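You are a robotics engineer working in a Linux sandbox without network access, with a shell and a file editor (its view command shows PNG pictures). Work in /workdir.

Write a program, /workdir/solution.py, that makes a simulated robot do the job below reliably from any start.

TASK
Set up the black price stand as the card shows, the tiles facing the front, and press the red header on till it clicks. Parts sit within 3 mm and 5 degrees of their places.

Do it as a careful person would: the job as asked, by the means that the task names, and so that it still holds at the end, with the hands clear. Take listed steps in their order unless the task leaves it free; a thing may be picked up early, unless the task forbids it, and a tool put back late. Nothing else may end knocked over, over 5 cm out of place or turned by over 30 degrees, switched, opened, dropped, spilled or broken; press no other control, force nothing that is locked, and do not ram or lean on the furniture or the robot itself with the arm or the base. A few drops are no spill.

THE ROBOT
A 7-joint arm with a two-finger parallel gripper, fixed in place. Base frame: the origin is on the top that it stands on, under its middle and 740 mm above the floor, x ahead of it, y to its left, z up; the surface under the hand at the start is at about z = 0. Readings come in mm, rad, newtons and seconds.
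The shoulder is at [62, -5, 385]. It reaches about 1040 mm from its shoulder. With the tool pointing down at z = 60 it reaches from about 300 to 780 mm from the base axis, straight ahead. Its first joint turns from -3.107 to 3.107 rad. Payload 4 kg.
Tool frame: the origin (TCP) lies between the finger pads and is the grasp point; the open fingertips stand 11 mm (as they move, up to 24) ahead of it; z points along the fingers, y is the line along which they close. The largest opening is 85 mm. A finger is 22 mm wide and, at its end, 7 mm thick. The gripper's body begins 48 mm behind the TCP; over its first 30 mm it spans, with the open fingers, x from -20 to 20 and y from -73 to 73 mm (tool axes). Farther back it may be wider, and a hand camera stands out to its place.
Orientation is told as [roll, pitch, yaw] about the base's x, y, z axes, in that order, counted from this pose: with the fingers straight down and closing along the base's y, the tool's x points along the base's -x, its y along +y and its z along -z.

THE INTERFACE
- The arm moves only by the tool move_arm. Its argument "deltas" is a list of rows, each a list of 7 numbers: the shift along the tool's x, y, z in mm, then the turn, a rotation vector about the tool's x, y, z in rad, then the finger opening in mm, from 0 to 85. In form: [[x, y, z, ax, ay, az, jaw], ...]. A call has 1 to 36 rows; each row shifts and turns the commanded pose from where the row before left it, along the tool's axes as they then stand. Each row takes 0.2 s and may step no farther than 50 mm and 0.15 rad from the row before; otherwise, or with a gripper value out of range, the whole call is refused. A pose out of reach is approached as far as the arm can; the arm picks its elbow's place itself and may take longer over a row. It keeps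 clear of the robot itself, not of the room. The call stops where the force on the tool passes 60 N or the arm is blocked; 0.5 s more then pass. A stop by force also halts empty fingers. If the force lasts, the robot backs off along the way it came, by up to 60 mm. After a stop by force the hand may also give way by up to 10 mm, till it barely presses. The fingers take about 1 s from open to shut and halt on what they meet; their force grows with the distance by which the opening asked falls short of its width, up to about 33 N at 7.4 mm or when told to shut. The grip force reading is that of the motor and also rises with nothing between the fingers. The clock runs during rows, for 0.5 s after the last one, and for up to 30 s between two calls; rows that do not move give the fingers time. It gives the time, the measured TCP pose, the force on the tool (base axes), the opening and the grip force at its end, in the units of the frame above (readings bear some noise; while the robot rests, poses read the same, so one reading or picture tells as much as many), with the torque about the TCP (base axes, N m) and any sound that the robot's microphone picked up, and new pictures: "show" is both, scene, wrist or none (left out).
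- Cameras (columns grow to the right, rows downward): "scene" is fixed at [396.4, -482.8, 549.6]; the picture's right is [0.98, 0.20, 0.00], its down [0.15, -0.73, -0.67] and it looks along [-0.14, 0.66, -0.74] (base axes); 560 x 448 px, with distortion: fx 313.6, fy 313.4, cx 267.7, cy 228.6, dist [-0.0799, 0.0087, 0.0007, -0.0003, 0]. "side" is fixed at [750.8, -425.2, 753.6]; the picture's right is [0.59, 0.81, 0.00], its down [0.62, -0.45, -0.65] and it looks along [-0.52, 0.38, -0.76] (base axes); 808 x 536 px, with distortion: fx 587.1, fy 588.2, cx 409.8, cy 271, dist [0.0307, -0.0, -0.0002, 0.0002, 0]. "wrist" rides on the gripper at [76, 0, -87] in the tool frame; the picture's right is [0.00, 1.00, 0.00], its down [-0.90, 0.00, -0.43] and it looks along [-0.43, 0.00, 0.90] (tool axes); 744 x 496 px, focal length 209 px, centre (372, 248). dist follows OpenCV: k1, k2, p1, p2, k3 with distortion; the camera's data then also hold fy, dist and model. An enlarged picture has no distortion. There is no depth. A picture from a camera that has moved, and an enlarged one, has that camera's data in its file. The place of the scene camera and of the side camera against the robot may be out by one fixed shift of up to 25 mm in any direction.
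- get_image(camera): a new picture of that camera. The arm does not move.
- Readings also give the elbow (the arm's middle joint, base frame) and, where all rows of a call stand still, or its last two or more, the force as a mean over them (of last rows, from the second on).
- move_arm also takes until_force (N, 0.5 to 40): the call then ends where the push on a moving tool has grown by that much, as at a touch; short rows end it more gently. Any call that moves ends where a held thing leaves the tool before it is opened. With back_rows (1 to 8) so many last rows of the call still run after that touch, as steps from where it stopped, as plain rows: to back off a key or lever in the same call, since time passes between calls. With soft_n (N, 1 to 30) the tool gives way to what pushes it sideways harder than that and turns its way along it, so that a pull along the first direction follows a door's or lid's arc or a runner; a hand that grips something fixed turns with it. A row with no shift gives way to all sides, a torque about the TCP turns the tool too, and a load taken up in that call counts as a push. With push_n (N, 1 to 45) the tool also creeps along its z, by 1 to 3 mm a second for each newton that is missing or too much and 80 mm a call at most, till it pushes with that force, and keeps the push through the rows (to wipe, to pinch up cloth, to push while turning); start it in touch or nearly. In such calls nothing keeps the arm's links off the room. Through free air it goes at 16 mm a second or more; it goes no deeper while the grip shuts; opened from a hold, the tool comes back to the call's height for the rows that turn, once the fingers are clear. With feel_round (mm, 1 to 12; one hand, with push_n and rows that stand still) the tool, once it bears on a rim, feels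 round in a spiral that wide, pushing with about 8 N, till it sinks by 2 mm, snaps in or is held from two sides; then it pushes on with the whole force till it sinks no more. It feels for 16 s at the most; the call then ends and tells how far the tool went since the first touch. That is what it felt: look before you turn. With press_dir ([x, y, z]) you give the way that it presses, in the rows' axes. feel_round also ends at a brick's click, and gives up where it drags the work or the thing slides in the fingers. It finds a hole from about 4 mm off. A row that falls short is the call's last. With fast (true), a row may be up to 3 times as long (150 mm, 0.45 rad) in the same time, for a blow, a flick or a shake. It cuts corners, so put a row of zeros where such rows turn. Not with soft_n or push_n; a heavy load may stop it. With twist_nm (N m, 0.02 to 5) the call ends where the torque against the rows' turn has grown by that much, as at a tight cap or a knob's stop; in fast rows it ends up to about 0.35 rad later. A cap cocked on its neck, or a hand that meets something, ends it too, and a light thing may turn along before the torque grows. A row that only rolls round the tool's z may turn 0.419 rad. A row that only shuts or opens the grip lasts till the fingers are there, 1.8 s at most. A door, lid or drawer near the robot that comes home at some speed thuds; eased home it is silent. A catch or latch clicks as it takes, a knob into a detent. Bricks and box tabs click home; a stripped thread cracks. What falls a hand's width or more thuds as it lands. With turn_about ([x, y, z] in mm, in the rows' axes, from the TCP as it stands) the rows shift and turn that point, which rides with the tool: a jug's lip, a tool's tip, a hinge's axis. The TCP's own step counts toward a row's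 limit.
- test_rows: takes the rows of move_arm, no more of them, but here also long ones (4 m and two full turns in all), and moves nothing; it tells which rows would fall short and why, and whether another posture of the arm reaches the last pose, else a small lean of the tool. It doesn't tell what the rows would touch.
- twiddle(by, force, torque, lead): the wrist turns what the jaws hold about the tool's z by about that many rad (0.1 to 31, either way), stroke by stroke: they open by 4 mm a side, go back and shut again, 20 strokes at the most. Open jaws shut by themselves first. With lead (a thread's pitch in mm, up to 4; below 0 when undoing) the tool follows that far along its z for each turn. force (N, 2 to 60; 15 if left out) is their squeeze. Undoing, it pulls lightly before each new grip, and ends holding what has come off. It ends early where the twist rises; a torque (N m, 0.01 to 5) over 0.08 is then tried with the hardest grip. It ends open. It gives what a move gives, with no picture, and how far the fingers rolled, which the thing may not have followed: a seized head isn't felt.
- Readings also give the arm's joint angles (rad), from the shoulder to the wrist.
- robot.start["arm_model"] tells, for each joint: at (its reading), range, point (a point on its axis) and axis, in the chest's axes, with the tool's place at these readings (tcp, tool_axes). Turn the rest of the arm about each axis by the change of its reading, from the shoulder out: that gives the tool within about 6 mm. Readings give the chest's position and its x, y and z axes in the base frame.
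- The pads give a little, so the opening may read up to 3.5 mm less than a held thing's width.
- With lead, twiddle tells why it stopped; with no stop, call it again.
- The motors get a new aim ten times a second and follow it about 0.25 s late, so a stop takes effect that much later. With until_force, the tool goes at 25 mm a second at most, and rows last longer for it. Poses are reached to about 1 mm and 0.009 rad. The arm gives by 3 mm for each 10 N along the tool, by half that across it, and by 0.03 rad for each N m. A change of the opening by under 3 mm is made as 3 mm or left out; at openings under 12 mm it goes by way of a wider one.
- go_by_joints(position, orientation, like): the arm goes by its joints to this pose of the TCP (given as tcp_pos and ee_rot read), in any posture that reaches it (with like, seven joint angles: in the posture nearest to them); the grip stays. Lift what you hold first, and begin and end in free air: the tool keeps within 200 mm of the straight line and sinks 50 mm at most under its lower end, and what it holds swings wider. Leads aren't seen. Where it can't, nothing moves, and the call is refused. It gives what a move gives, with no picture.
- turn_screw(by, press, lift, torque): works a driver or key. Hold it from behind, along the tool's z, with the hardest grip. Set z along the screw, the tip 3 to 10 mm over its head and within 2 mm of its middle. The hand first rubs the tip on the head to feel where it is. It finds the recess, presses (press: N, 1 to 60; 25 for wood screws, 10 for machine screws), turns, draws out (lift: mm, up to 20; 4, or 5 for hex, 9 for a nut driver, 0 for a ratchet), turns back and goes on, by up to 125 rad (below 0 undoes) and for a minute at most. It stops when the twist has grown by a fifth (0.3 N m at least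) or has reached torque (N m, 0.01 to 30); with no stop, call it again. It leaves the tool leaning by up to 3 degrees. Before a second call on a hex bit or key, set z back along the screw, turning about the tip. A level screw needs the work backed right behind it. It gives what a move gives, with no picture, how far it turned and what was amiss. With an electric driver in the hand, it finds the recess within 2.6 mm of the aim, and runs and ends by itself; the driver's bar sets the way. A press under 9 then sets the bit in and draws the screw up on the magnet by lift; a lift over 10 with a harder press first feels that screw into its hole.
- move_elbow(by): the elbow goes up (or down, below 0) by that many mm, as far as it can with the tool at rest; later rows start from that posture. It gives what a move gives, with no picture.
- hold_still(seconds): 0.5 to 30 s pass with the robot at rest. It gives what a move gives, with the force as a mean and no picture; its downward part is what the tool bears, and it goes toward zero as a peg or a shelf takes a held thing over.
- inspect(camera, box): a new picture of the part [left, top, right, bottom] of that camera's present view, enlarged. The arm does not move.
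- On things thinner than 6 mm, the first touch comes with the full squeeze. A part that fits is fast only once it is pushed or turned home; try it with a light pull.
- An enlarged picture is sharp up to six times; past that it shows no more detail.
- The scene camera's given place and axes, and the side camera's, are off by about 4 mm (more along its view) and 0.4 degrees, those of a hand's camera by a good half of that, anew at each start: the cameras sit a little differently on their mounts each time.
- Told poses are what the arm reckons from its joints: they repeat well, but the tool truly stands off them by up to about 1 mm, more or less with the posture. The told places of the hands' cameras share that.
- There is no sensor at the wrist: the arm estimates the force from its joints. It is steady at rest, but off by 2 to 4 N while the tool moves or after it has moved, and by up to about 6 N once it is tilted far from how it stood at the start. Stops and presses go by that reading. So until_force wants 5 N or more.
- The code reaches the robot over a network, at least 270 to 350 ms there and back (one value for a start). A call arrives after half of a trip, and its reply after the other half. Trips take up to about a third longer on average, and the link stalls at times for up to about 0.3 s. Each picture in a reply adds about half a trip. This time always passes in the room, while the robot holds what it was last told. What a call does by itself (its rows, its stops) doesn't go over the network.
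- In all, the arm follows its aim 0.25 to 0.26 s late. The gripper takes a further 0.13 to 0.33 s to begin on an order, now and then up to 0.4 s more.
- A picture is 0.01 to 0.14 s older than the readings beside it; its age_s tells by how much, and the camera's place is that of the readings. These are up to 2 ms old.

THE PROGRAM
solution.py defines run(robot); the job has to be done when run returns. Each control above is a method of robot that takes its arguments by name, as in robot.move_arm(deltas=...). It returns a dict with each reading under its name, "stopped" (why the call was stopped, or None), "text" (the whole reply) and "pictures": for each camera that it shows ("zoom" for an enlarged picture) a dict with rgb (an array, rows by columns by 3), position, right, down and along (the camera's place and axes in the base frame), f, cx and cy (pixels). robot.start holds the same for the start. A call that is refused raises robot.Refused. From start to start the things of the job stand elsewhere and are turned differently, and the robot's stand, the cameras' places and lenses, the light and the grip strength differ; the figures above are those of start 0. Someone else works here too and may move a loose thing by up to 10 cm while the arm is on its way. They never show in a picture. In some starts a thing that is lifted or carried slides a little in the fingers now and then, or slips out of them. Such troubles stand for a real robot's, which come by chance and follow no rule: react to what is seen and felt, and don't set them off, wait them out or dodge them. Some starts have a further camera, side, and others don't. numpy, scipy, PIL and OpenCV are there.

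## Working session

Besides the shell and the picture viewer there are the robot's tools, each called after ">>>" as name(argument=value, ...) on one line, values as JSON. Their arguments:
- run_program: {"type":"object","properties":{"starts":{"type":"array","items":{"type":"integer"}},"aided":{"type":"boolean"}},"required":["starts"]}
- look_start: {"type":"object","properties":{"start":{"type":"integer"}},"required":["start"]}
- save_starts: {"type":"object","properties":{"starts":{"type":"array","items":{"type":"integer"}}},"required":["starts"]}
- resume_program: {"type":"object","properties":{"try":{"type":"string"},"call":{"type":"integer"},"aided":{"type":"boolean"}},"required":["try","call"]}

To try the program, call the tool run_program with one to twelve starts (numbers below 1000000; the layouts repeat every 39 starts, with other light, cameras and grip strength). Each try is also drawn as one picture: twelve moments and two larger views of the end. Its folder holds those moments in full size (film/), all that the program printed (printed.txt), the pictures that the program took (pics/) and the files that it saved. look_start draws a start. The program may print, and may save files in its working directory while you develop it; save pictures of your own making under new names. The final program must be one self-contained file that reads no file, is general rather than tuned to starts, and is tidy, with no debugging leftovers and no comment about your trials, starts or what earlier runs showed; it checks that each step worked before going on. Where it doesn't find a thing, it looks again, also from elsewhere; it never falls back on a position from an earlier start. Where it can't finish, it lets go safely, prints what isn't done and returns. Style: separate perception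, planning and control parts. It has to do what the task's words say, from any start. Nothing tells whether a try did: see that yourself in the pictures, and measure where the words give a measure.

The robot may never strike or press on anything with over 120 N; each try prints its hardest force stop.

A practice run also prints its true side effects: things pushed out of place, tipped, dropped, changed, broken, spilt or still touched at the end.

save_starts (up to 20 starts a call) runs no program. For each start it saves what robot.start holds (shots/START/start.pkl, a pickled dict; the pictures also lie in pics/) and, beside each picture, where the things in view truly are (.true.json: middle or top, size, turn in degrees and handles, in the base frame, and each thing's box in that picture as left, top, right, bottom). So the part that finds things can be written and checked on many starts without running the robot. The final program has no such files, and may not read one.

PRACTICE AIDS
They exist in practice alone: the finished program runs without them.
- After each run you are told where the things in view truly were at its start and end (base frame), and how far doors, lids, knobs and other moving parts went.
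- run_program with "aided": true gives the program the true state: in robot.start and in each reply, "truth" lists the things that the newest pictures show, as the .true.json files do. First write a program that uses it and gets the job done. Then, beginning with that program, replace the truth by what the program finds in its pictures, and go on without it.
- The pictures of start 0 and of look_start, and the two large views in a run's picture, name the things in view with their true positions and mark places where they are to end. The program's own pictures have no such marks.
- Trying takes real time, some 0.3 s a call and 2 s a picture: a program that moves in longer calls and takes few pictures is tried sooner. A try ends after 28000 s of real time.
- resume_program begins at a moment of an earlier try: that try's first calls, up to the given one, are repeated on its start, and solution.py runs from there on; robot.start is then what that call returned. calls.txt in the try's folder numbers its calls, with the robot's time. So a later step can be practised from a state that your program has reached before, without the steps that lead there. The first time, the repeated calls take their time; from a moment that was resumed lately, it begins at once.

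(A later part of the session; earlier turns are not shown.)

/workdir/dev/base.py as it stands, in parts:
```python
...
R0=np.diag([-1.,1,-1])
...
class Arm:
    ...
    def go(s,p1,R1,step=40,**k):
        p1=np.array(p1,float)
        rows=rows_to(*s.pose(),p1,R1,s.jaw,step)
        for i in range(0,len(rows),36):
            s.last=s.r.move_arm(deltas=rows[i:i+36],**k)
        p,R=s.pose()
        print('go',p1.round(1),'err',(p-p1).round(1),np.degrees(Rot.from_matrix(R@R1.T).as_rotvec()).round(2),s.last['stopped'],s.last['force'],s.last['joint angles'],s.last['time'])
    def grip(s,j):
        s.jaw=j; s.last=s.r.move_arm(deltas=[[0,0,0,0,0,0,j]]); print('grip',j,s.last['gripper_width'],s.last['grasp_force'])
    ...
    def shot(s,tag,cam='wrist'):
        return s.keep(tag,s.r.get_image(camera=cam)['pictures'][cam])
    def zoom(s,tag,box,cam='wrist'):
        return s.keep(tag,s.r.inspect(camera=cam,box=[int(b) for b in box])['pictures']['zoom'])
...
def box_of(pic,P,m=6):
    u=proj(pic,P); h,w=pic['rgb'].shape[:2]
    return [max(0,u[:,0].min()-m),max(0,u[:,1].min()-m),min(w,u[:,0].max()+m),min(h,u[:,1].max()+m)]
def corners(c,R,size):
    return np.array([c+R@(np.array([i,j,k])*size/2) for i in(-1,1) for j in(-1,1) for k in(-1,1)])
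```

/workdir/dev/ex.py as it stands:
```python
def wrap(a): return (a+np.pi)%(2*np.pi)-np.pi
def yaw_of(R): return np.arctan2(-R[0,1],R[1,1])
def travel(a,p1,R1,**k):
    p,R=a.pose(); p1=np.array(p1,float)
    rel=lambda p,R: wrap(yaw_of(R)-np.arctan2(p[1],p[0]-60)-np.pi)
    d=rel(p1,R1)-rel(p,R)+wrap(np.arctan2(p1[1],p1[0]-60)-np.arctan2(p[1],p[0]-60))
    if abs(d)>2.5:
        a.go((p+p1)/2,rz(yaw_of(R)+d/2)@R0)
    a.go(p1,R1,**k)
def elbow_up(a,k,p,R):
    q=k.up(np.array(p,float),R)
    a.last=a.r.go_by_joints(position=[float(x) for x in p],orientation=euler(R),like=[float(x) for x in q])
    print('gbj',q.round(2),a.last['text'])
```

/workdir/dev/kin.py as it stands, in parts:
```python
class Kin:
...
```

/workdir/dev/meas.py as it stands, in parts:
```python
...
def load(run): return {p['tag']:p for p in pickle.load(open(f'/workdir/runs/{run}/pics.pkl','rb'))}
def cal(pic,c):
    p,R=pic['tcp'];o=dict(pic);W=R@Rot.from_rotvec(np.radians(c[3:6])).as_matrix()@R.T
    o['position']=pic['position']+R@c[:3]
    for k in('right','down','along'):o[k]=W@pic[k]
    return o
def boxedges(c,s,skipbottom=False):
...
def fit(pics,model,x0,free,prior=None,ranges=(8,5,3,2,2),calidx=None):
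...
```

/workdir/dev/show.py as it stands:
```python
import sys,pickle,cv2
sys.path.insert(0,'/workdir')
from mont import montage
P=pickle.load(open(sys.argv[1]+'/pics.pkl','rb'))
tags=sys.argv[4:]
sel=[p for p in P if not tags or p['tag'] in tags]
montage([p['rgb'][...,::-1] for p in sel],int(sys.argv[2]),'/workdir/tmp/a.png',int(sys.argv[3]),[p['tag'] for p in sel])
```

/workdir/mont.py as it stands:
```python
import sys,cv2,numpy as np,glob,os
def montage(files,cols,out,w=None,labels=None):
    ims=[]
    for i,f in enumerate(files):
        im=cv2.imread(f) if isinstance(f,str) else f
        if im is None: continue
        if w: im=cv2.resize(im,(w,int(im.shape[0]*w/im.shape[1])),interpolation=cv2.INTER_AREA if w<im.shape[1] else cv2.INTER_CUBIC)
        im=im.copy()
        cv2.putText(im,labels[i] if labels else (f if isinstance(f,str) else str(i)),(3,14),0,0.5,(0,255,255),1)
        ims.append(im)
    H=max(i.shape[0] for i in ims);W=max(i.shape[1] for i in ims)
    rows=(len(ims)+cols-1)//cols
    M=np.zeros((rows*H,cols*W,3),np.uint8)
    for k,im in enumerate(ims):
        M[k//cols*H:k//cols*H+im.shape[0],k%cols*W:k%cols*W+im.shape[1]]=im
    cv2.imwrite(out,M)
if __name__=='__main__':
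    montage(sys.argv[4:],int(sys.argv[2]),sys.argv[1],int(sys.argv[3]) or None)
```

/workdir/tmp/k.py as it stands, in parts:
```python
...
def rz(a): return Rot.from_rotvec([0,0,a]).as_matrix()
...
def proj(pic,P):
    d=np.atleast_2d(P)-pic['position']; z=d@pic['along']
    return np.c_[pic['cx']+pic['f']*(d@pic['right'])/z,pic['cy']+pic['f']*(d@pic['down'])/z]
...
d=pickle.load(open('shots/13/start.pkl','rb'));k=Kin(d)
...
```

View /workdir/tmp/a.png

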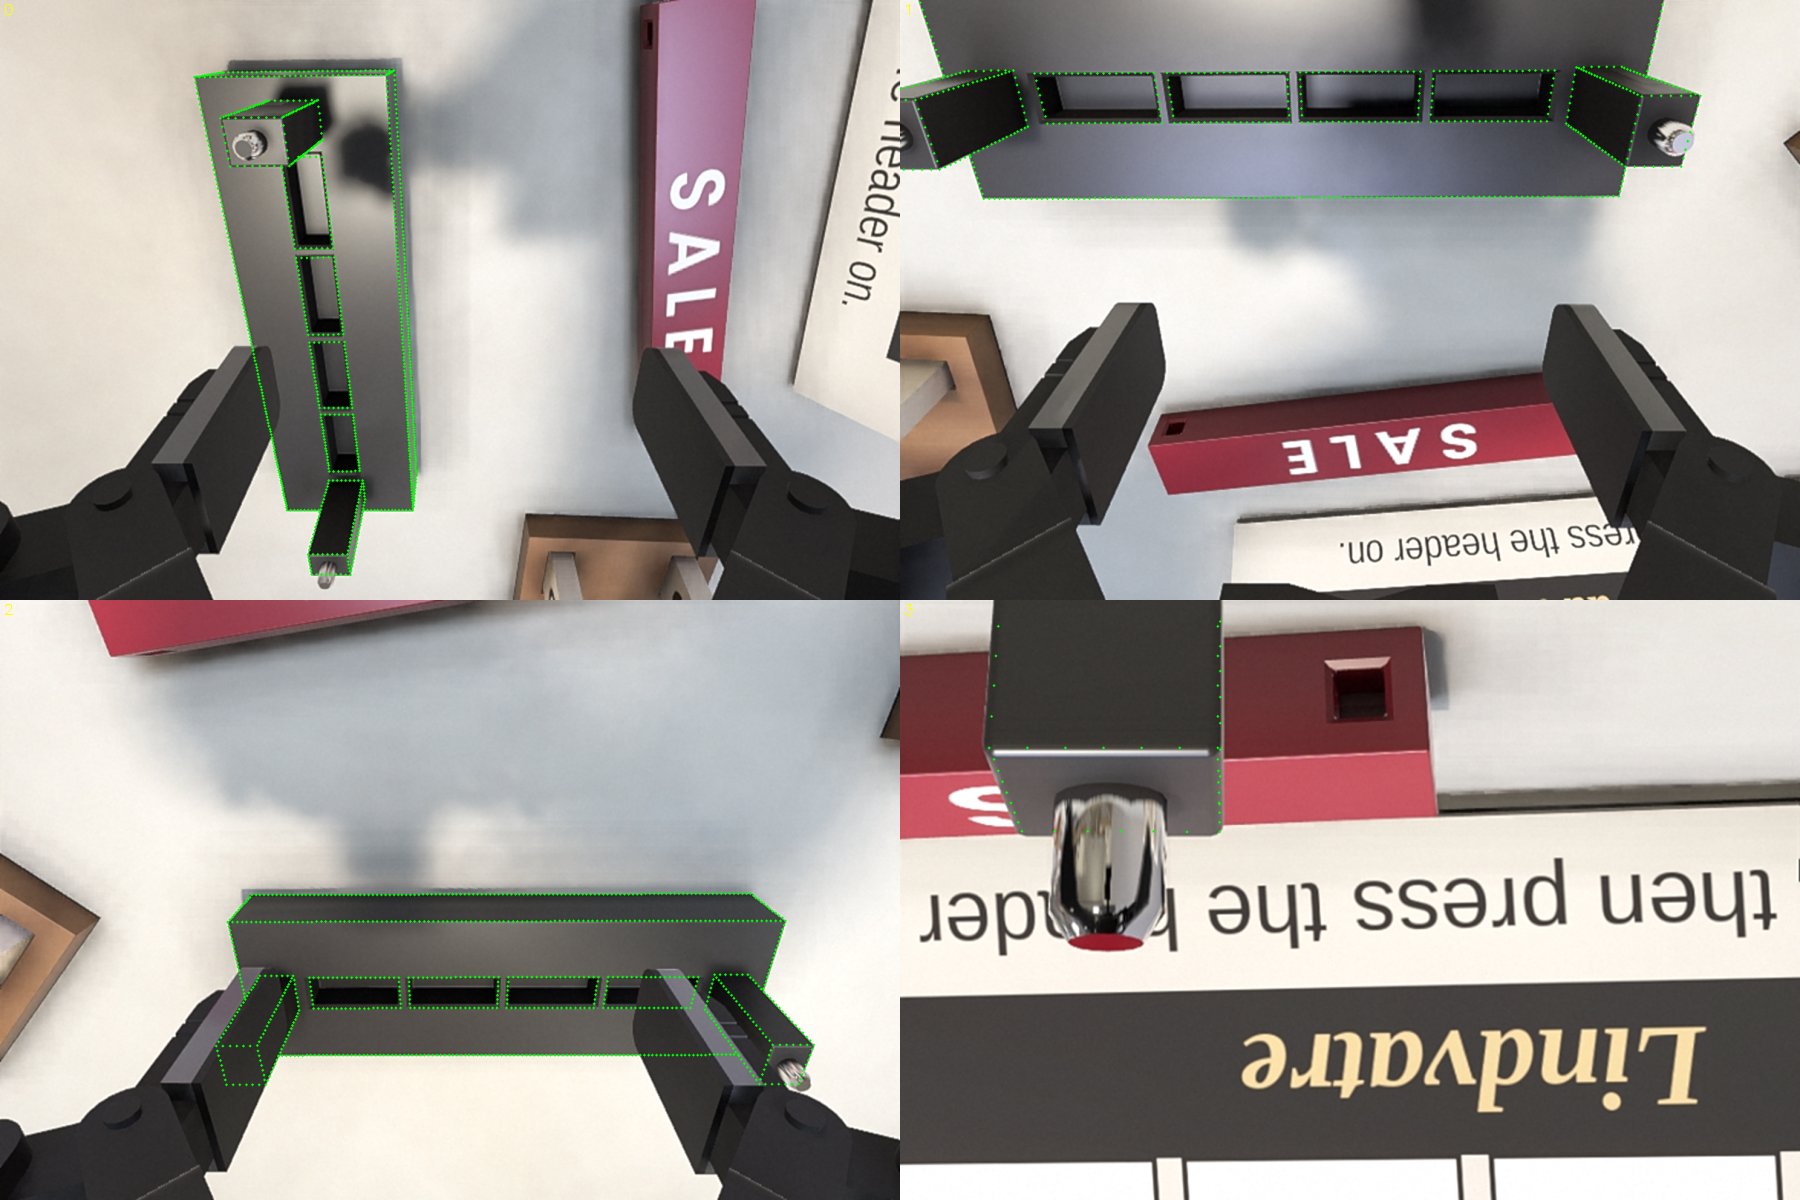

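```bash
cd /workdir; cat >> dev/meas.py <<'E'
def rectify(pic,o,ex,ey,xr,yr,res,grid=None):
    xs=np.arange(xr[0],xr[1],res)+res/2;ys=np.arange(yr[1],yr[0],-res)-res/2
    X,Y=np.meshgrid(xs,ys);u=proj(pic,(np.array(o)+X[...,None]*np.array(ex)+Y[...,None]*np.array(ey)).reshape(-1,3)).reshape(*X.shape,2)-.5
    im=cv2.remap(np.ascontiguousarray(pic['rgb'][...,::-1]),u[...,0].astype('f4'),u[...,1].astype('f4'),cv2.INTER_CUBIC)
    if grid:
        for g in range(int(np.ceil(xr[0]/grid)*grid),int(xr[1]),grid):
            a=int((g-xr[0])/res);cv2.line(im,(a,im.shape[0]-12),(a,im.shape[0]),(0,255,0));cv2.putText(im,str(g),(a-8,im.shape[0]-15),0,.35,(0,200,0))
        for g in range(int(np.ceil(yr[0]/grid)*grid),int(yr[1]),grid):
            a=int((yr[1]-g)/res);cv2.line(im,(0,a),(12,a),(0,255,0));cv2.putText(im,str(g),(14,a+3),0,.35,(0,200,0))
    return im
E
cat > tmp/t.py <<'E'
exec(open('dev/meas.py').read())
from mont import montage
P=load('005_start13')
c=np.array([-2.1,-1.45,-.1,.23,-.31,-.21])
R=rz(np.radians(-146.26));t=np.array([436.28,228.36,28])
im=rectify(cal(P['Fz'],c),t,R[:,0],R[:,1],(-125,125),(-16,16),0.15,5)
g=im.mean(2)[90:120].mean(0);d=np.gradient(g);xs=-125+.15*(np.arange(len(g))+.5)
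print([(round(xs[i],1),int(d[i])) for i in range(1,len(g)-1) if abs(d[i])>1.5 and abs(d[i])>=abs(d[i-1]) and abs(d[i])>abs(d[i+1])])
g=im.mean(2)[:,950:1020].mean(1);d=np.gradient(g);xs=16-.15*(np.arange(len(g))+.5)
print([(round(xs[i],1),int(d[i])) for i in range(1,len(g)-1) if abs(d[i])>1. and abs(d[i])>=abs(d[i-1]) and abs(d[i])>abs(d[i+1])])
im=(255*(im/255.)**.6).astype('u1')
R=rz(np.radians(-146.26));t=np.array([436.28,228.36,0])
im2=rectify(cal(P['low'],c),t+R@[0,-37.5,0],R[:,0],[0,0,1],(-125,125),(-4,32),0.15,10)
# card
def card(x):
    a=np.radians(x['lean']);up=np.array([0,np.sin(a),np.cos(a)]);n=np.array([0,-np.cos(a),np.sin(a)])
    o=np.array([0,x['y0'],0]);ex=np.array([1.,0,0])
    C=[o-210*ex,o+210*ex,o+210*ex+x['L']*up,o-210*ex+x['L']*up]
    return [(C[i],C[(i+1)%4],n,n) for i in range(4)],[],rz(np.radians(x['yaw'])),np.array([x['x'],x['y'],0])
R=rz(np.radians(-140));t=np.array([758,52,0.])
out=[]
for lean in (28,30,32):
    a=np.radians(lean)
    out.append(rectify(cal(P['card'],c),t+R@[0,-96.5,0],R[:,0],R@[0,np.sin(a),np.cos(a)],(-240,240),(-20,330),0.87,20))
cv2.imwrite('tmp/a.png',np.vstack([im[:,:1656],im2[:,:1656],np.hstack(out)[:,:1656]]))
E
python3 tmp/t.py | sed 's/np.float64//g'
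```

```text
[((-121.8), -1), ((-120.7), 6), ((-120.0), -7), ((-117.1), -1), ((-95.5), 7), ((-89.5), 1), ((-88.8), -11), ((-84.4), 5), ((-83.7), -2), ((-48.3), -3), ((-47.4), 16), ((-46.8), -1), ((-45.4), 2), ((-44.8), -14), ((-43.8), 1), ((-43.2), -8), ((-41.2), 5), ((-6.4), -2), ((-4.3), -14), ((-2.8), 9), ((-2.1), -2), ((-1.2), 31), ((-0.6), -2), ((0.8), 5), ((1.4), -31), ((2.6), 22), ((3.3), -1), ((36.6), -2), ((38.6), -17), ((39.5), 2), ((43.1), 12), ((44.1), -2), ((45.0), 25), ((45.8), -2), ((47.0), 3), ((47.6), -26), ((48.5), 15), ((49.2), -1), ((81.0), 3), ((81.6), -15), ((88.8), 12), ((89.6), -1), ((96.0), -4)]
[((9.5), 4), ((8.7), -25), ((8.0), 2), ((6.8), -10), ((4.7), -1), ((3.6), 17), ((2.7), -2), ((1.8), 1), ((1.5), 1), ((0.9), 1), ((0.6), 1), ((0.2), 1), ((-0.3), 1), ((-0.7), 1), ((-1.0), 1), ((-1.5), 1), ((-1.9), 1), ((-2.4), 1), ((-7.8), -25), ((-8.8), 27), ((-9.6), -3), ((-12.7), -10), ((-13.3), 3), ((-13.8), -9), ((-14.1), 13)]
```

View /workdir/tmp/a.png

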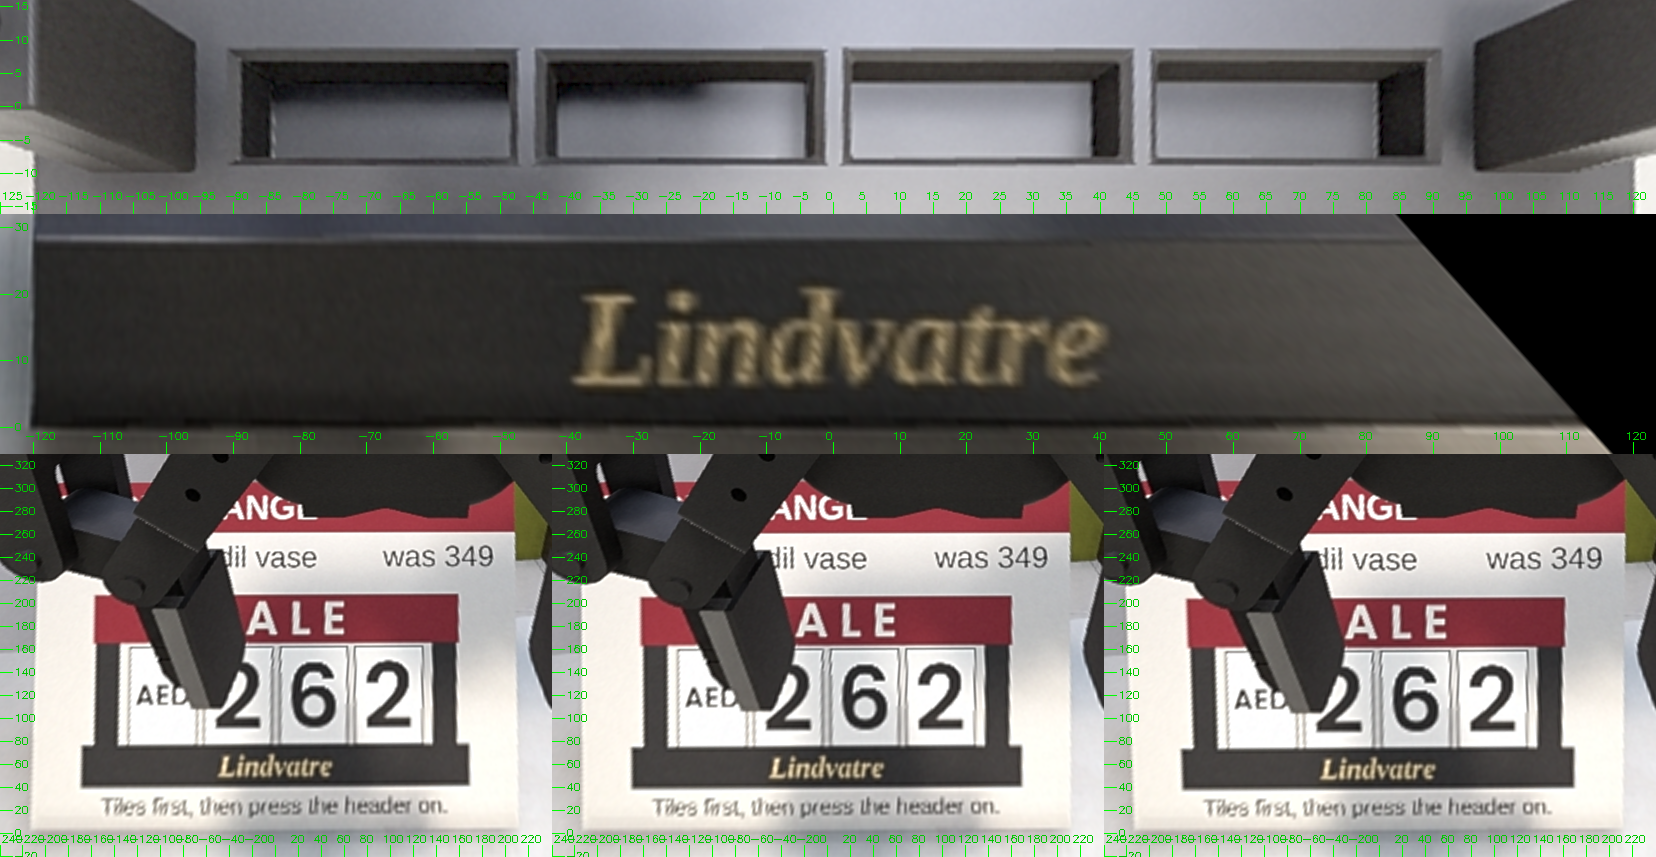

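```bash
cd /workdir; cat > tmp/t.py <<'E'
exec(open('dev/meas.py').read())
from mont import montage
P=load('005_start13')
c=np.array([-2.1,-1.45,-.1,.23,-.31,-.21])
CC={'c%d'%i:c[i] for i in range(6)}
out=[rectify(cal(P[k],c),[0,0,100],[1,0,0],[0,1,0],(-250,250),(-250,250),1,50) for k in ('over','base1','base2','base3')]
montage(out,4,'tmp/a.png')
def holder(x):
    B=[((0,0,9),(140,125,18))]+[((i*x['a'],j*x['b'],39),(40,14,60)) for i in(-1,1) for j in(-1,1)]
    return sum([boxedges(*b) for b in B],[]),B,rz(np.radians(x['yaw'])),np.array([x['x'],x['y'],0])
x=fit([P[k] for k in ('base1','base2','card','F','K','over')],holder,dict(CC,x=339,y=-37,yaw=-149,a=36,b=40),['x','y','yaw','a','b'])
E
python3 tmp/t.py | tail -2
```

```text
2 365 med 0.404
{'x': 339.52, 'y': -38.21, 'yaw': -149.11, 'a': 36.04, 'b': 39.97}
```

View /workdir/tmp/a.png

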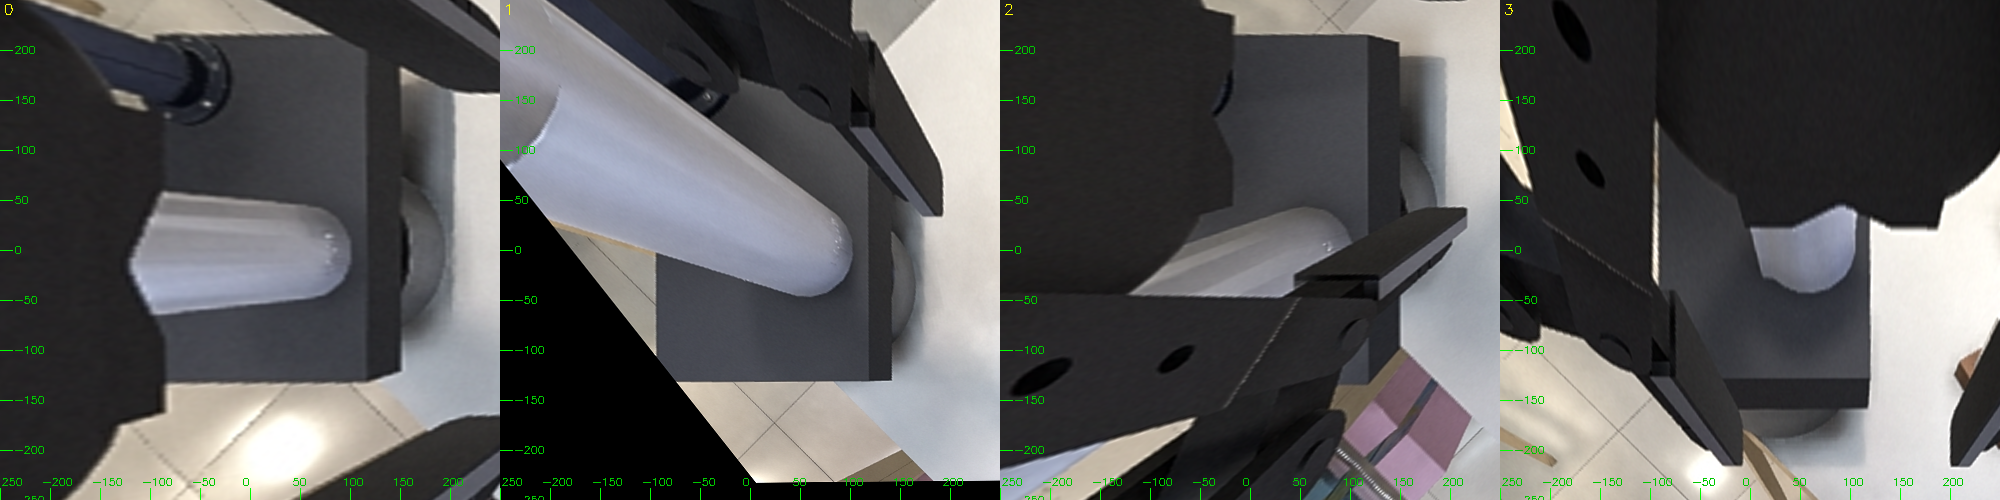

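```bash
cd /workdir; cat dev/base.py dev/kin.py dev/ex.py > solution.py; cat >> solution.py <<'E'
def run(robot):
    a=Arm(robot); k=Kin(robot.start)
    T={}
    for t in robot.start['truth']: T.setdefault(t['name'],t)
    st=T['price stand']; c=np.array(st['centre'],float); yaw=np.radians(st['yaw']); Rs=rz(yaw)
    c0=np.array([c[0],c[1],0])
    a.shot('start');a.zoom('pads85',[262,260,482,390])
    side=robot.start['pictures']['side']
    p=np.array([450,150,330.])
    d=side['position']-p; az=np.arctan2(d[1],d[0])
    for nm,dy,j in(('gx',np.pi/2,85),('gy',np.pi,85),('gy14',np.pi,14)):
        R=rz(az+dy)@R0
        if j==85: elbow_up(a,k,p,R)
        a.grip(j)
        for cam in ('side','scene'):
            w=a.shot(nm+cam+'0',cam)
            a.zoom(nm+cam,box_of(w,corners(p+[0,0,80],np.eye(3),np.array([160,160,220]))),cam)
    a.grip(85)
    t=T['currency tile']; tc=np.array(t['centre'],float); ty=np.radians(t['yaw'])
    Rt=rz(ty)@R0
    elbow_up(a,k,tc+[0,0,110],Rt)
    a.shot('hover');a.zoom('hoverz',[250,150,494,330])
    a.grip(30)
    a.go([tc[0],tc[1],66],Rt)
    a.shot('around')
    a.grip(0)
    a.go([tc[0],tc[1],150],Rt)
    a.shot('held');a.zoom('heldz',[280,225,464,345])
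    Rt=rz(yaw)@R0; s=c0+Rs@[-69,0,0]
    elbow_up(a,k,s+[0,0,150],Rt)
    a.go(s+[0,0,110],Rt)
    a.shot('ins');a.zoom('insz',[280,225,464,345]);a.zoom('insw',[220,40,524,345])
    a.go(s+[0,0,92],Rt)
    a.go(s+[0,0,64],Rt,step=1.5,until_force=8)
    print(a.last['text'])
    a.grip(30)
    a.go(s+[0,0,160],Rt);a.grip(85)
    a.shot('after')
    h=T['sale header']; hc=np.array(h['centre'],float); Rt=rz(np.radians(h['yaw']))@R0
    elbow_up(a,k,hc+[0,0,130],Rt)
    a.shot('hhover')
    a.grip(40)
    a.go([hc[0],hc[1],32],Rt)
    a.grip(0)
    a.go([hc[0],hc[1],170],Rt)
    a.shot('hheld')
    Rt=rz(yaw)@R0
    elbow_up(a,k,c0+[0,0,170],Rt)
    a.go(c0+[0,0,135],Rt)
    a.shot('hins')
    a.go(c0+[0,0,120],Rt)
    for i in range(4):
        a.go(c0+[0,0,98],Rt,step=1,until_force=8)
        print(a.last['text'])
    a.grip(40)
    a.go(c0+[0,0,190],Rt)
    a.shot('end')
E
```

```text
(no output)
```

>>> run_program(starts=[1], aided=true)

```text
start 1: the program ran to its end; ended at 79 s after 59 calls; force stops 0; side effects: none; picture: runs/006_start1/film.png
truly, at the start (base frame, mm): price stand middle [433.0, 48.0, 42.0], turned -140.0 degrees; currency tile middle [651.0, 158.0, 39.0], turned -154.0 degrees; number two tile middle [681.0, 261.0, 39.0], turned -154.0 degrees; number six tile middle [241.0, -138.0, 39.0], turned -143.0 degrees; number two tile middle [232.0, -246.0, 39.0], turned -143.0 degrees; sale header middle [533.0, -14.0, 18.0], turned -148.0 degrees; price change card middle [664.0, -124.0, 133.0], turned -138.0 degrees; number nine tile middle [616.0, 230.0, 39.0], turned -154.0 degrees; number three tile middle [716.0, 189.0, 39.0], turned -154.0 degrees; number nine tile middle [289.0, -202.0, 39.0], turned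 -143.0 degrees; tile holder middle [666.0, 210.0, 9.0], turned -154.0 degrees; tile holder middle [236.0, -192.0, 9.0], turned -143.0 degrees
truly, at the end (base frame, mm): price stand middle [433.0, 48.0, 42.0], turned -140.0 degrees; currency tile middle [487.0, 92.0, 43.0], turned -140.0 degrees; number two tile middle [681.0, 261.0, 39.0], turned -154.0 degrees; number six tile middle [241.0, -138.0, 39.0], turned -143.0 degrees; number two tile middle [232.0, -246.0, 39.0], turned -143.0 degrees; sale header middle [434.0, 48.0, 93.0], turned -140.0 degrees; number nine tile middle [616.0, 230.0, 39.0], turned -154.0 degrees; price change card middle [664.0, -124.0, 133.0], turned -138.0 degrees; number nine tile middle [289.0, -202.0, 39.0], turned -143.0 degrees; tile holder middle [666.0, 210.0, 9.0], turned -154.0 degrees; number three tile middle [716.0, 189.0, 39.0], turned -154.0 degrees; tile holder middle [236.0, -192.0, 9.0], turned -143.0 degrees; number four tile middle [183.0, -182.0, 39.0], turned -143.0 degrees
tool got [-1.3, -2.6, 1.0] [0.115, 0.682, -0.012, 2.098, 0.019, 0.361, 0.553] 71.2
time: 71.2
tcp_pos: [433.1, 47.9, 107.6]
ee_rot: [0.0, 0.0, -2.447]
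force: [-1.3, -2.6, 1.0]
wrist_torque: [0.45, -0.08, -0.03]
gripper_width: 22.1
grasp_force: 42.9
joint angles: [0.115, 0.682, -0.012, 2.098, 0.019, 0.361, 0.553]
elbow: [324.0, 24.7, 711.1]
joints allow a turn about the tool's z of: [4.887, -3.665]
chest position: [0.1, 0.1, 384.8]
chest axes: [[1.0, 0.0, 0.0], [0.0, 1.0, 0.0], [0.0, 0.0, 1.0]]
stopped in row 5: the force on the tool changed by as much as was asked; the commanded pose now lies on the row's line, as far along as the tool got
go [433.  48.  98.] err [ 0.1 -0.1  9.6] [ 0.09  0.07 -0.09] stopped in row 6: the force on the tool changed by as much as was asked; the commanded pose now lies on the row's line, as far along as the tool got [-1.0, -2.2, 0.9] [0.115, 0.682, -0.012, 2.098, 0.021, 0.361, 0.553] 73.2
time: 73.2
tcp_pos: [433.1, 47.9, 107.6]
ee_rot: [-0.002, 0.0, -2.445]
force: [-1.0, -2.2, 0.9]
wrist_torque: [0.38, -0.03, -0.03]
gripper_width: 22.1
grasp_force: 42.9
joint angles: [0.115, 0.682, -0.012, 2.098, 0.021, 0.361, 0.553]
elbow: [324.0, 24.7, 711.1]
joints allow a turn about the tool's z of: [4.887, -3.665]
chest position: [0.1, 0.1, 384.8]
chest axes: [[1.0, 0.0, 0.0], [0.0, 1.0, 0.0], [0.0, 0.0, 1.0]]
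stopped in row 6: the force on the tool changed by as much as was asked; the commanded pose now lies on the row's line, as far along as the tool got
go [433.  48.  98.] err [0.1 0.  9.6] [ 0.    0.   -0.09] stopped in row 6: the force on the tool changed by as much as was asked; the commanded pose now lies on the row's line, as far along as the tool got [-1.3, -2.0, 0.2] [0.115, 0.682, -0.012, 2.098, 0.021, 0.361, 0.552] 75.2
time: 75.2
tcp_pos: [433.1, 48.0, 107.6]
ee_rot: [0.0, 0.0, -2.445]
force: [-1.3, -2.0, 0.2]
wrist_torque: [0.36, -0.07, -0.08]
gripper_width: 22.1
grasp_force: 43.4
joint angles: [0.115, 0.682, -0.012, 2.098, 0.021, 0.361, 0.552]
elbow: [324.0, 24.7, 711.1]
joints allow a turn about the tool's z of: [4.887, -3.665]
chest position: [0.1, 0.1, 384.8]
chest axes: [[1.0, 0.0, 0.0], [0.0, 1.0, 0.0], [0.0, 0.0, 1.0]]
stopped in row 6: the force on the tool changed by as much as was asked; the commanded pose now lies on the row's line, as far along as the tool got
grip 40 40.5 0.1
go [433.  48. 190.] err [0.5 0.  0.3] [ 0.    0.   -0.09] None [-1.2, 0.4, -2.1] [0.105, 0.485, -0.026, 2.046, 0.021, 0.611, 0.552] 78.5
```

```bash
cd /workdir; cut -c1-230 runs/006_start1/printed.txt | grep -v -E "^(chest|elbow|ee_rot|wrist_t|joint|tcp_pos|time|gripper_w|grasp_f|force|stopped)" | sed 's/the force on the tool changed.*got//' | head -50; cat runs/006_start1/calls.txt | tr '\n' ';' | sed 's/ s / /g'; python3 dev/show.py runs/006_start1 4 480 gxside gyside gy14side gy14scene hover hoverz heldz ins insz hhover hheld hins
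```

```text
gbj [ 0.36  0.33  0.    1.71 -0.    1.1  -2.1 ] time: 4.0
grip 85 85.1 0.1
gbj [ 0.36  0.33  0.    1.71 -0.    1.1  -0.53] time: 12.9
grip 85 85.1 0.0
grip 14 14.5 0.0
grip 85 85.1 0.1
gbj [ 0.26  0.96  0.    1.17 -0.    1.01  0.2 ] time: 25.7
grip 30 30.4 0.1
go [651. 158.  66.] err [-0.1  0.1  0.4] [ 0.31  0.02 -0.01] None [-1.3, -1.6, -1.0] [0.25, 1.087, -0.012, 1.19, 0.007, 0.862, 0.194] 30.1
grip 0 14.0 43.4
go [651. 158. 150.] err [0.2 0.2 1.1] [-0.21 -0.1   0.1 ] None [-0.6, -0.2, -2.2] [0.257, 0.96, -0.01, 1.164, 0.014, 1.016, 0.185] 33.7
gbj [ 0.21  0.66  0.    1.88 -0.    0.6   0.49] time: 37.7
go [485.9  92.4 110. ] err [ 0.7 -0.2  0.3] [-0.01 -0.16 -0.37] None [-0.8, 0.3, -1.6] [0.204, 0.742, -0.01, 1.897, 0.016, 0.501, 0.466] 38.8
go [485.9  92.4  92. ] err [-1.1 -0.4 -0.5] [-0.16  0.01  0.08] None [-1.7, -2.4, -0.8] [0.204, 0.784, -0.01, 1.904, 0.021, 0.456, 0.471] 41.5
go [485.9  92.4  64. ] err [ 0.  -0.1  9.8] [ 0.01  0.16 -0.03] stopped in row 17:  [-2.2, -1.5, -0.
grip 30 29.7 0.1
go [485.9  92.4 160. ] err [-0.2  0.2  0.3] [ 0.02 -0.21 -0.03] None [-0.6, -0.9, -2.6] [0.194, 0.635, -0.024, 1.876, 0.023, 0.627, 0.464] 48.8
grip 85 85.1 0.0
gbj [-0.03  0.72  0.    1.75 -0.    0.68  0.59] time: 52.8
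grip 40 40.0 0.0
go [533. -14.  32.] err [0.6 0.1 0.2] [0.04 0.16 0.06] None [-1.9, -1.0, -1.1] [-0.037, 0.955, -0.007, 1.758, 0.014, 0.431, 0.581] 56.7
grip 0 22.1 43.0
go [533. -14. 170.] err [-2.   0.3  0.1] [ 0.02 -0.26  0.12] None [-1.7, -1.2, -3.1] [-0.045, 0.67, -0.021, 1.744, 0.019, 0.723, 0.576] 60.0
gbj [ 0.12  0.53  0.    2.07 -0.    0.55  0.57] time: 62.4
go [433.  48. 135.] err [-0.6  0.3 -0.1] [ 0.42 -0.32  0.31] None [-0.9, -1.3, -1.6] [0.103, 0.613, -0.023, 2.094, 0.014, 0.429, 0.569] 63.5
go [433.  48. 120.] err [ 0.7 -0.7 -0.5] [-0.23  0.1  -0.2 ] None [-0.7, -1.9, -2.4] [0.119, 0.653, -0.007, 2.091, 0.019, 0.4, 0.552] 65.3
go [433.  48.  98.] err [ 0.3 -0.2  9.7] [-0.07  0.09 -0.2 ] stopped in row 16:  [-1.3, -2.5, 0.7] [
go [433.  48.  98.] err [ 0.1 -0.1  9.6] [ 0.   0.  -0.2] stopped in row 5:  [-1.3, -2.6, 1.0] [0.11
go [433.  48.  98.] err [ 0.1 -0.1  9.6] [ 0.09  0.07 -0.09] stopped in row 6:  [-1.0, -2.2, 0.9] [0
go [433.  48.  98.] err [0.1 0.  9.6] [ 0.    0.   -0.09] stopped in row 6:  [-1.3, -2.0, 0.2] [0.11
grip 40 40.5 0.1
go [433.  48. 190.] err [0.5 0.  0.3] [ 0.    0.   -0.09] None [-1.2, 0.4, -2.1] [0.105, 0.485, -0.026, 2.046, 0.021, 0.611, 0.552] 78.5
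1 0.3 get_image;2 0.9 inspect;3 4.0 go_by_joints;4 5.1 move_arm;5 5.5 get_image;6 6.0 inspect;7 6.5 get_image;8 7.1 inspect;9 12.9 go_by_joints;10 13.9 move_arm;11 14.2 get_image;12 14.8 inspect;13 15.3 get_image;14 15.8 inspect;15 18.0 move_arm;16 18.4 get_image;17 18.9 inspect;18 19.5 get_image;19 20.0 inspect;20 22.5 move_arm;21 25.7 go_by_joints;22 26.1 get_image;23 26.6 inspect;24 28.6 move_arm;25 30.1 move_arm;26 30.4 get_image;27 32.3 move_arm;28 33.7 move_arm;29 34.1 get_image;30 34.7 inspect;31 37.7 go_by_joints;32 38.8 move_arm;33 39.1 get_image;34 39.7 inspect;35 40.2 inspect;36 41.5 move_arm;37 45.7 move_arm;38 47.3 move_arm;39 48.8 move_arm;40 50.6 move_arm;41 50.9 get_image;42 52.8 go_by_joints;43 53.2 get_image;44 55.3 move_arm;45 56.7 move_arm;46 58.4 move_arm;47 60.0 move_arm;48 60.4 get_image;49 62.4 go_by_joints;50 63.5 move_arm;51 63.9 get_image;52 65.3 move_arm;53 69.3 move_arm;54 71.2 move_arm;55 73.2 move_arm;56 75.2 move_arm;57 76.9 move_arm;58 78.5 move_arm;59 78.8 get_image;
```

View /workdir/tmp/a.png

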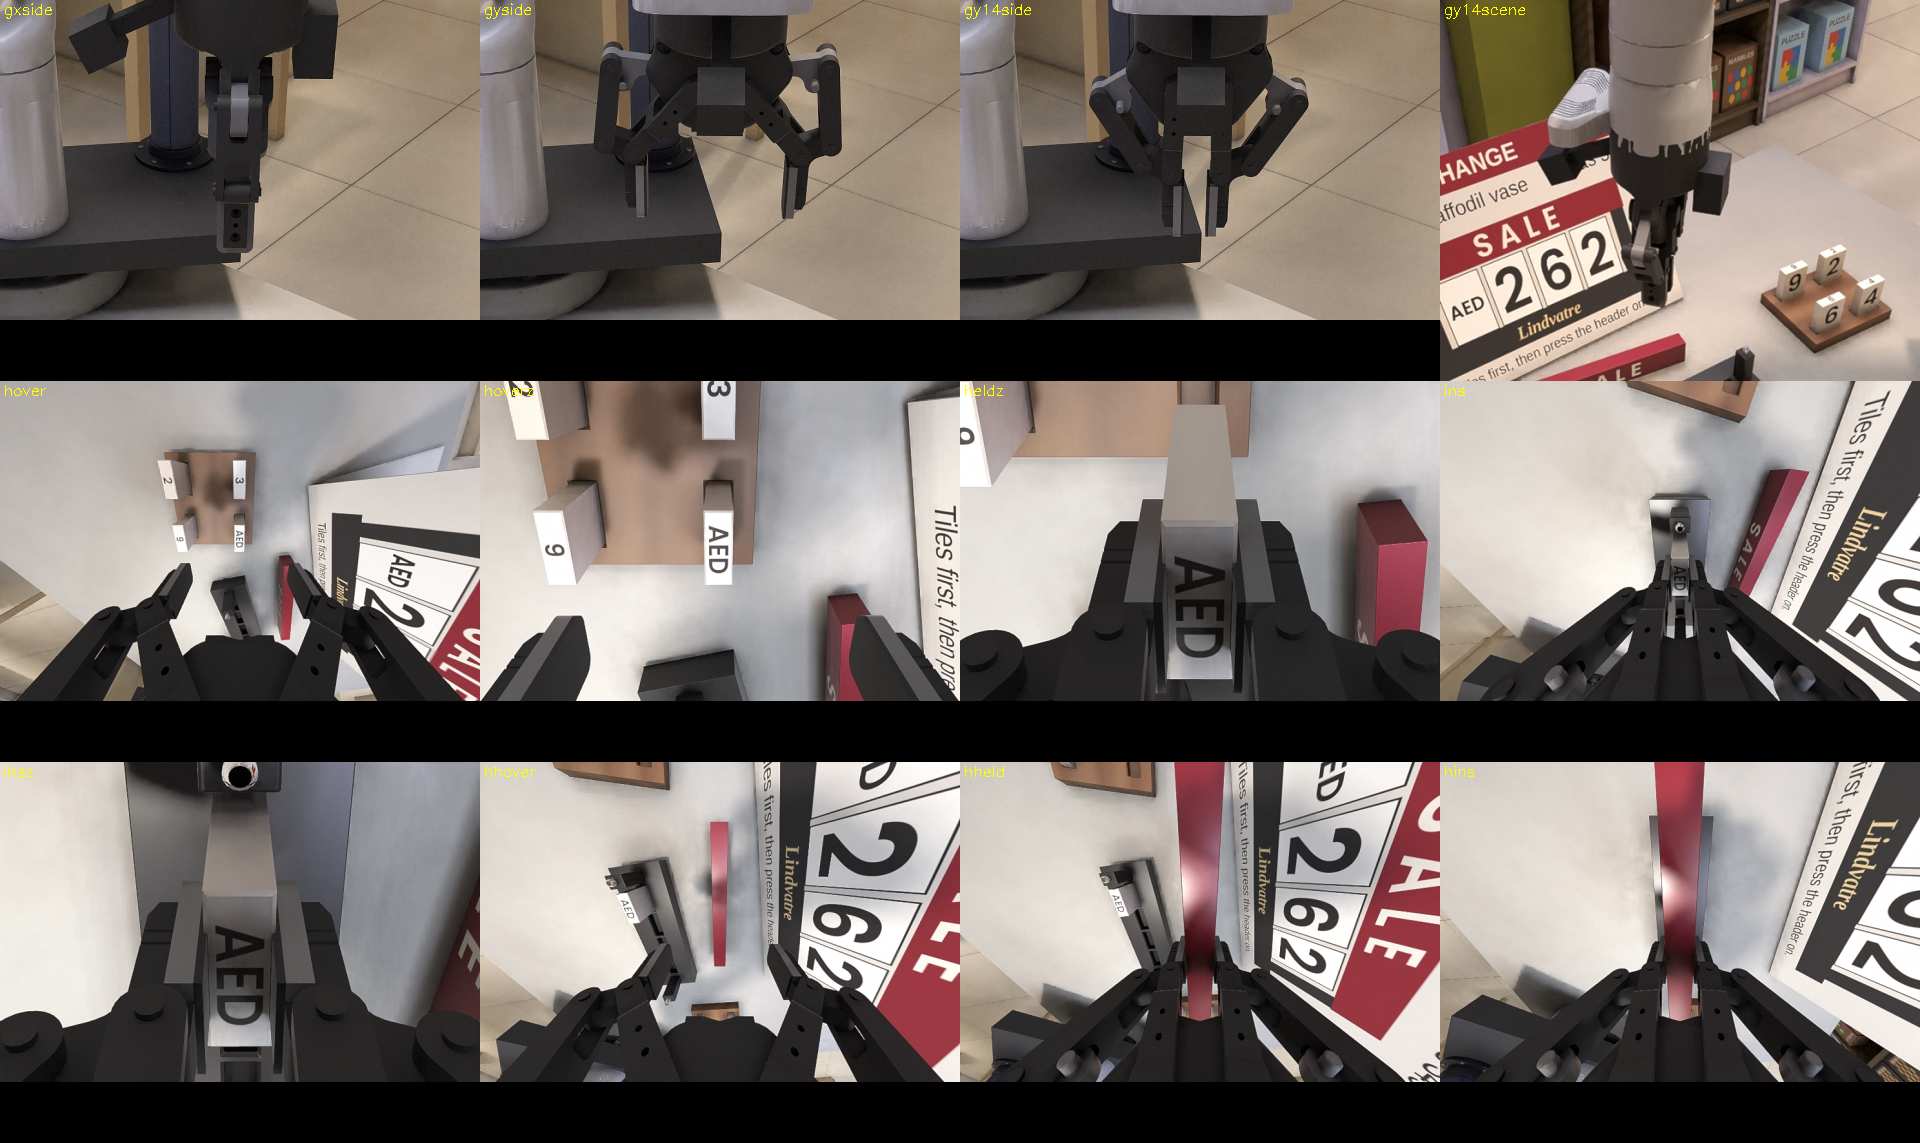

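```bash
cd /workdir; grep -i -c -E "click|sound" runs/006_start1/printed.txt; cat > tmp/t.py <<'E'
exec(open('dev/meas.py').read())
from mont import montage
P=load('006_start1')
out=[]
def und(p):
    return p
for k,ax in (('gxside',0),('gyside',1),('gy14side',1)):
    p,R=P[k]['tcp']
    im=rectify(P[k],p,R[:,ax],-R[:,2],(-130,130),(-50,190),0.4,20)
    out.append((255*(im/255.)**.55).astype('u1'))
for k,ax in (('gxside0',0),('gy14scene0',0)):
    p,R=P[k]['tcp']
    im=rectify(P[k],p,R[:,ax],-R[:,2],(-160,160),(-40,330),0.6,20)
    out.append((255*(im/255.)**.7).astype('u1'))
out.append((255*(P['pads85']['rgb'][...,::-1]/255.)**.55).astype('u1')[:,47:697])
montage(out,3,'tmp/a.png')
E
python3 tmp/t.py
```

```text
0
```

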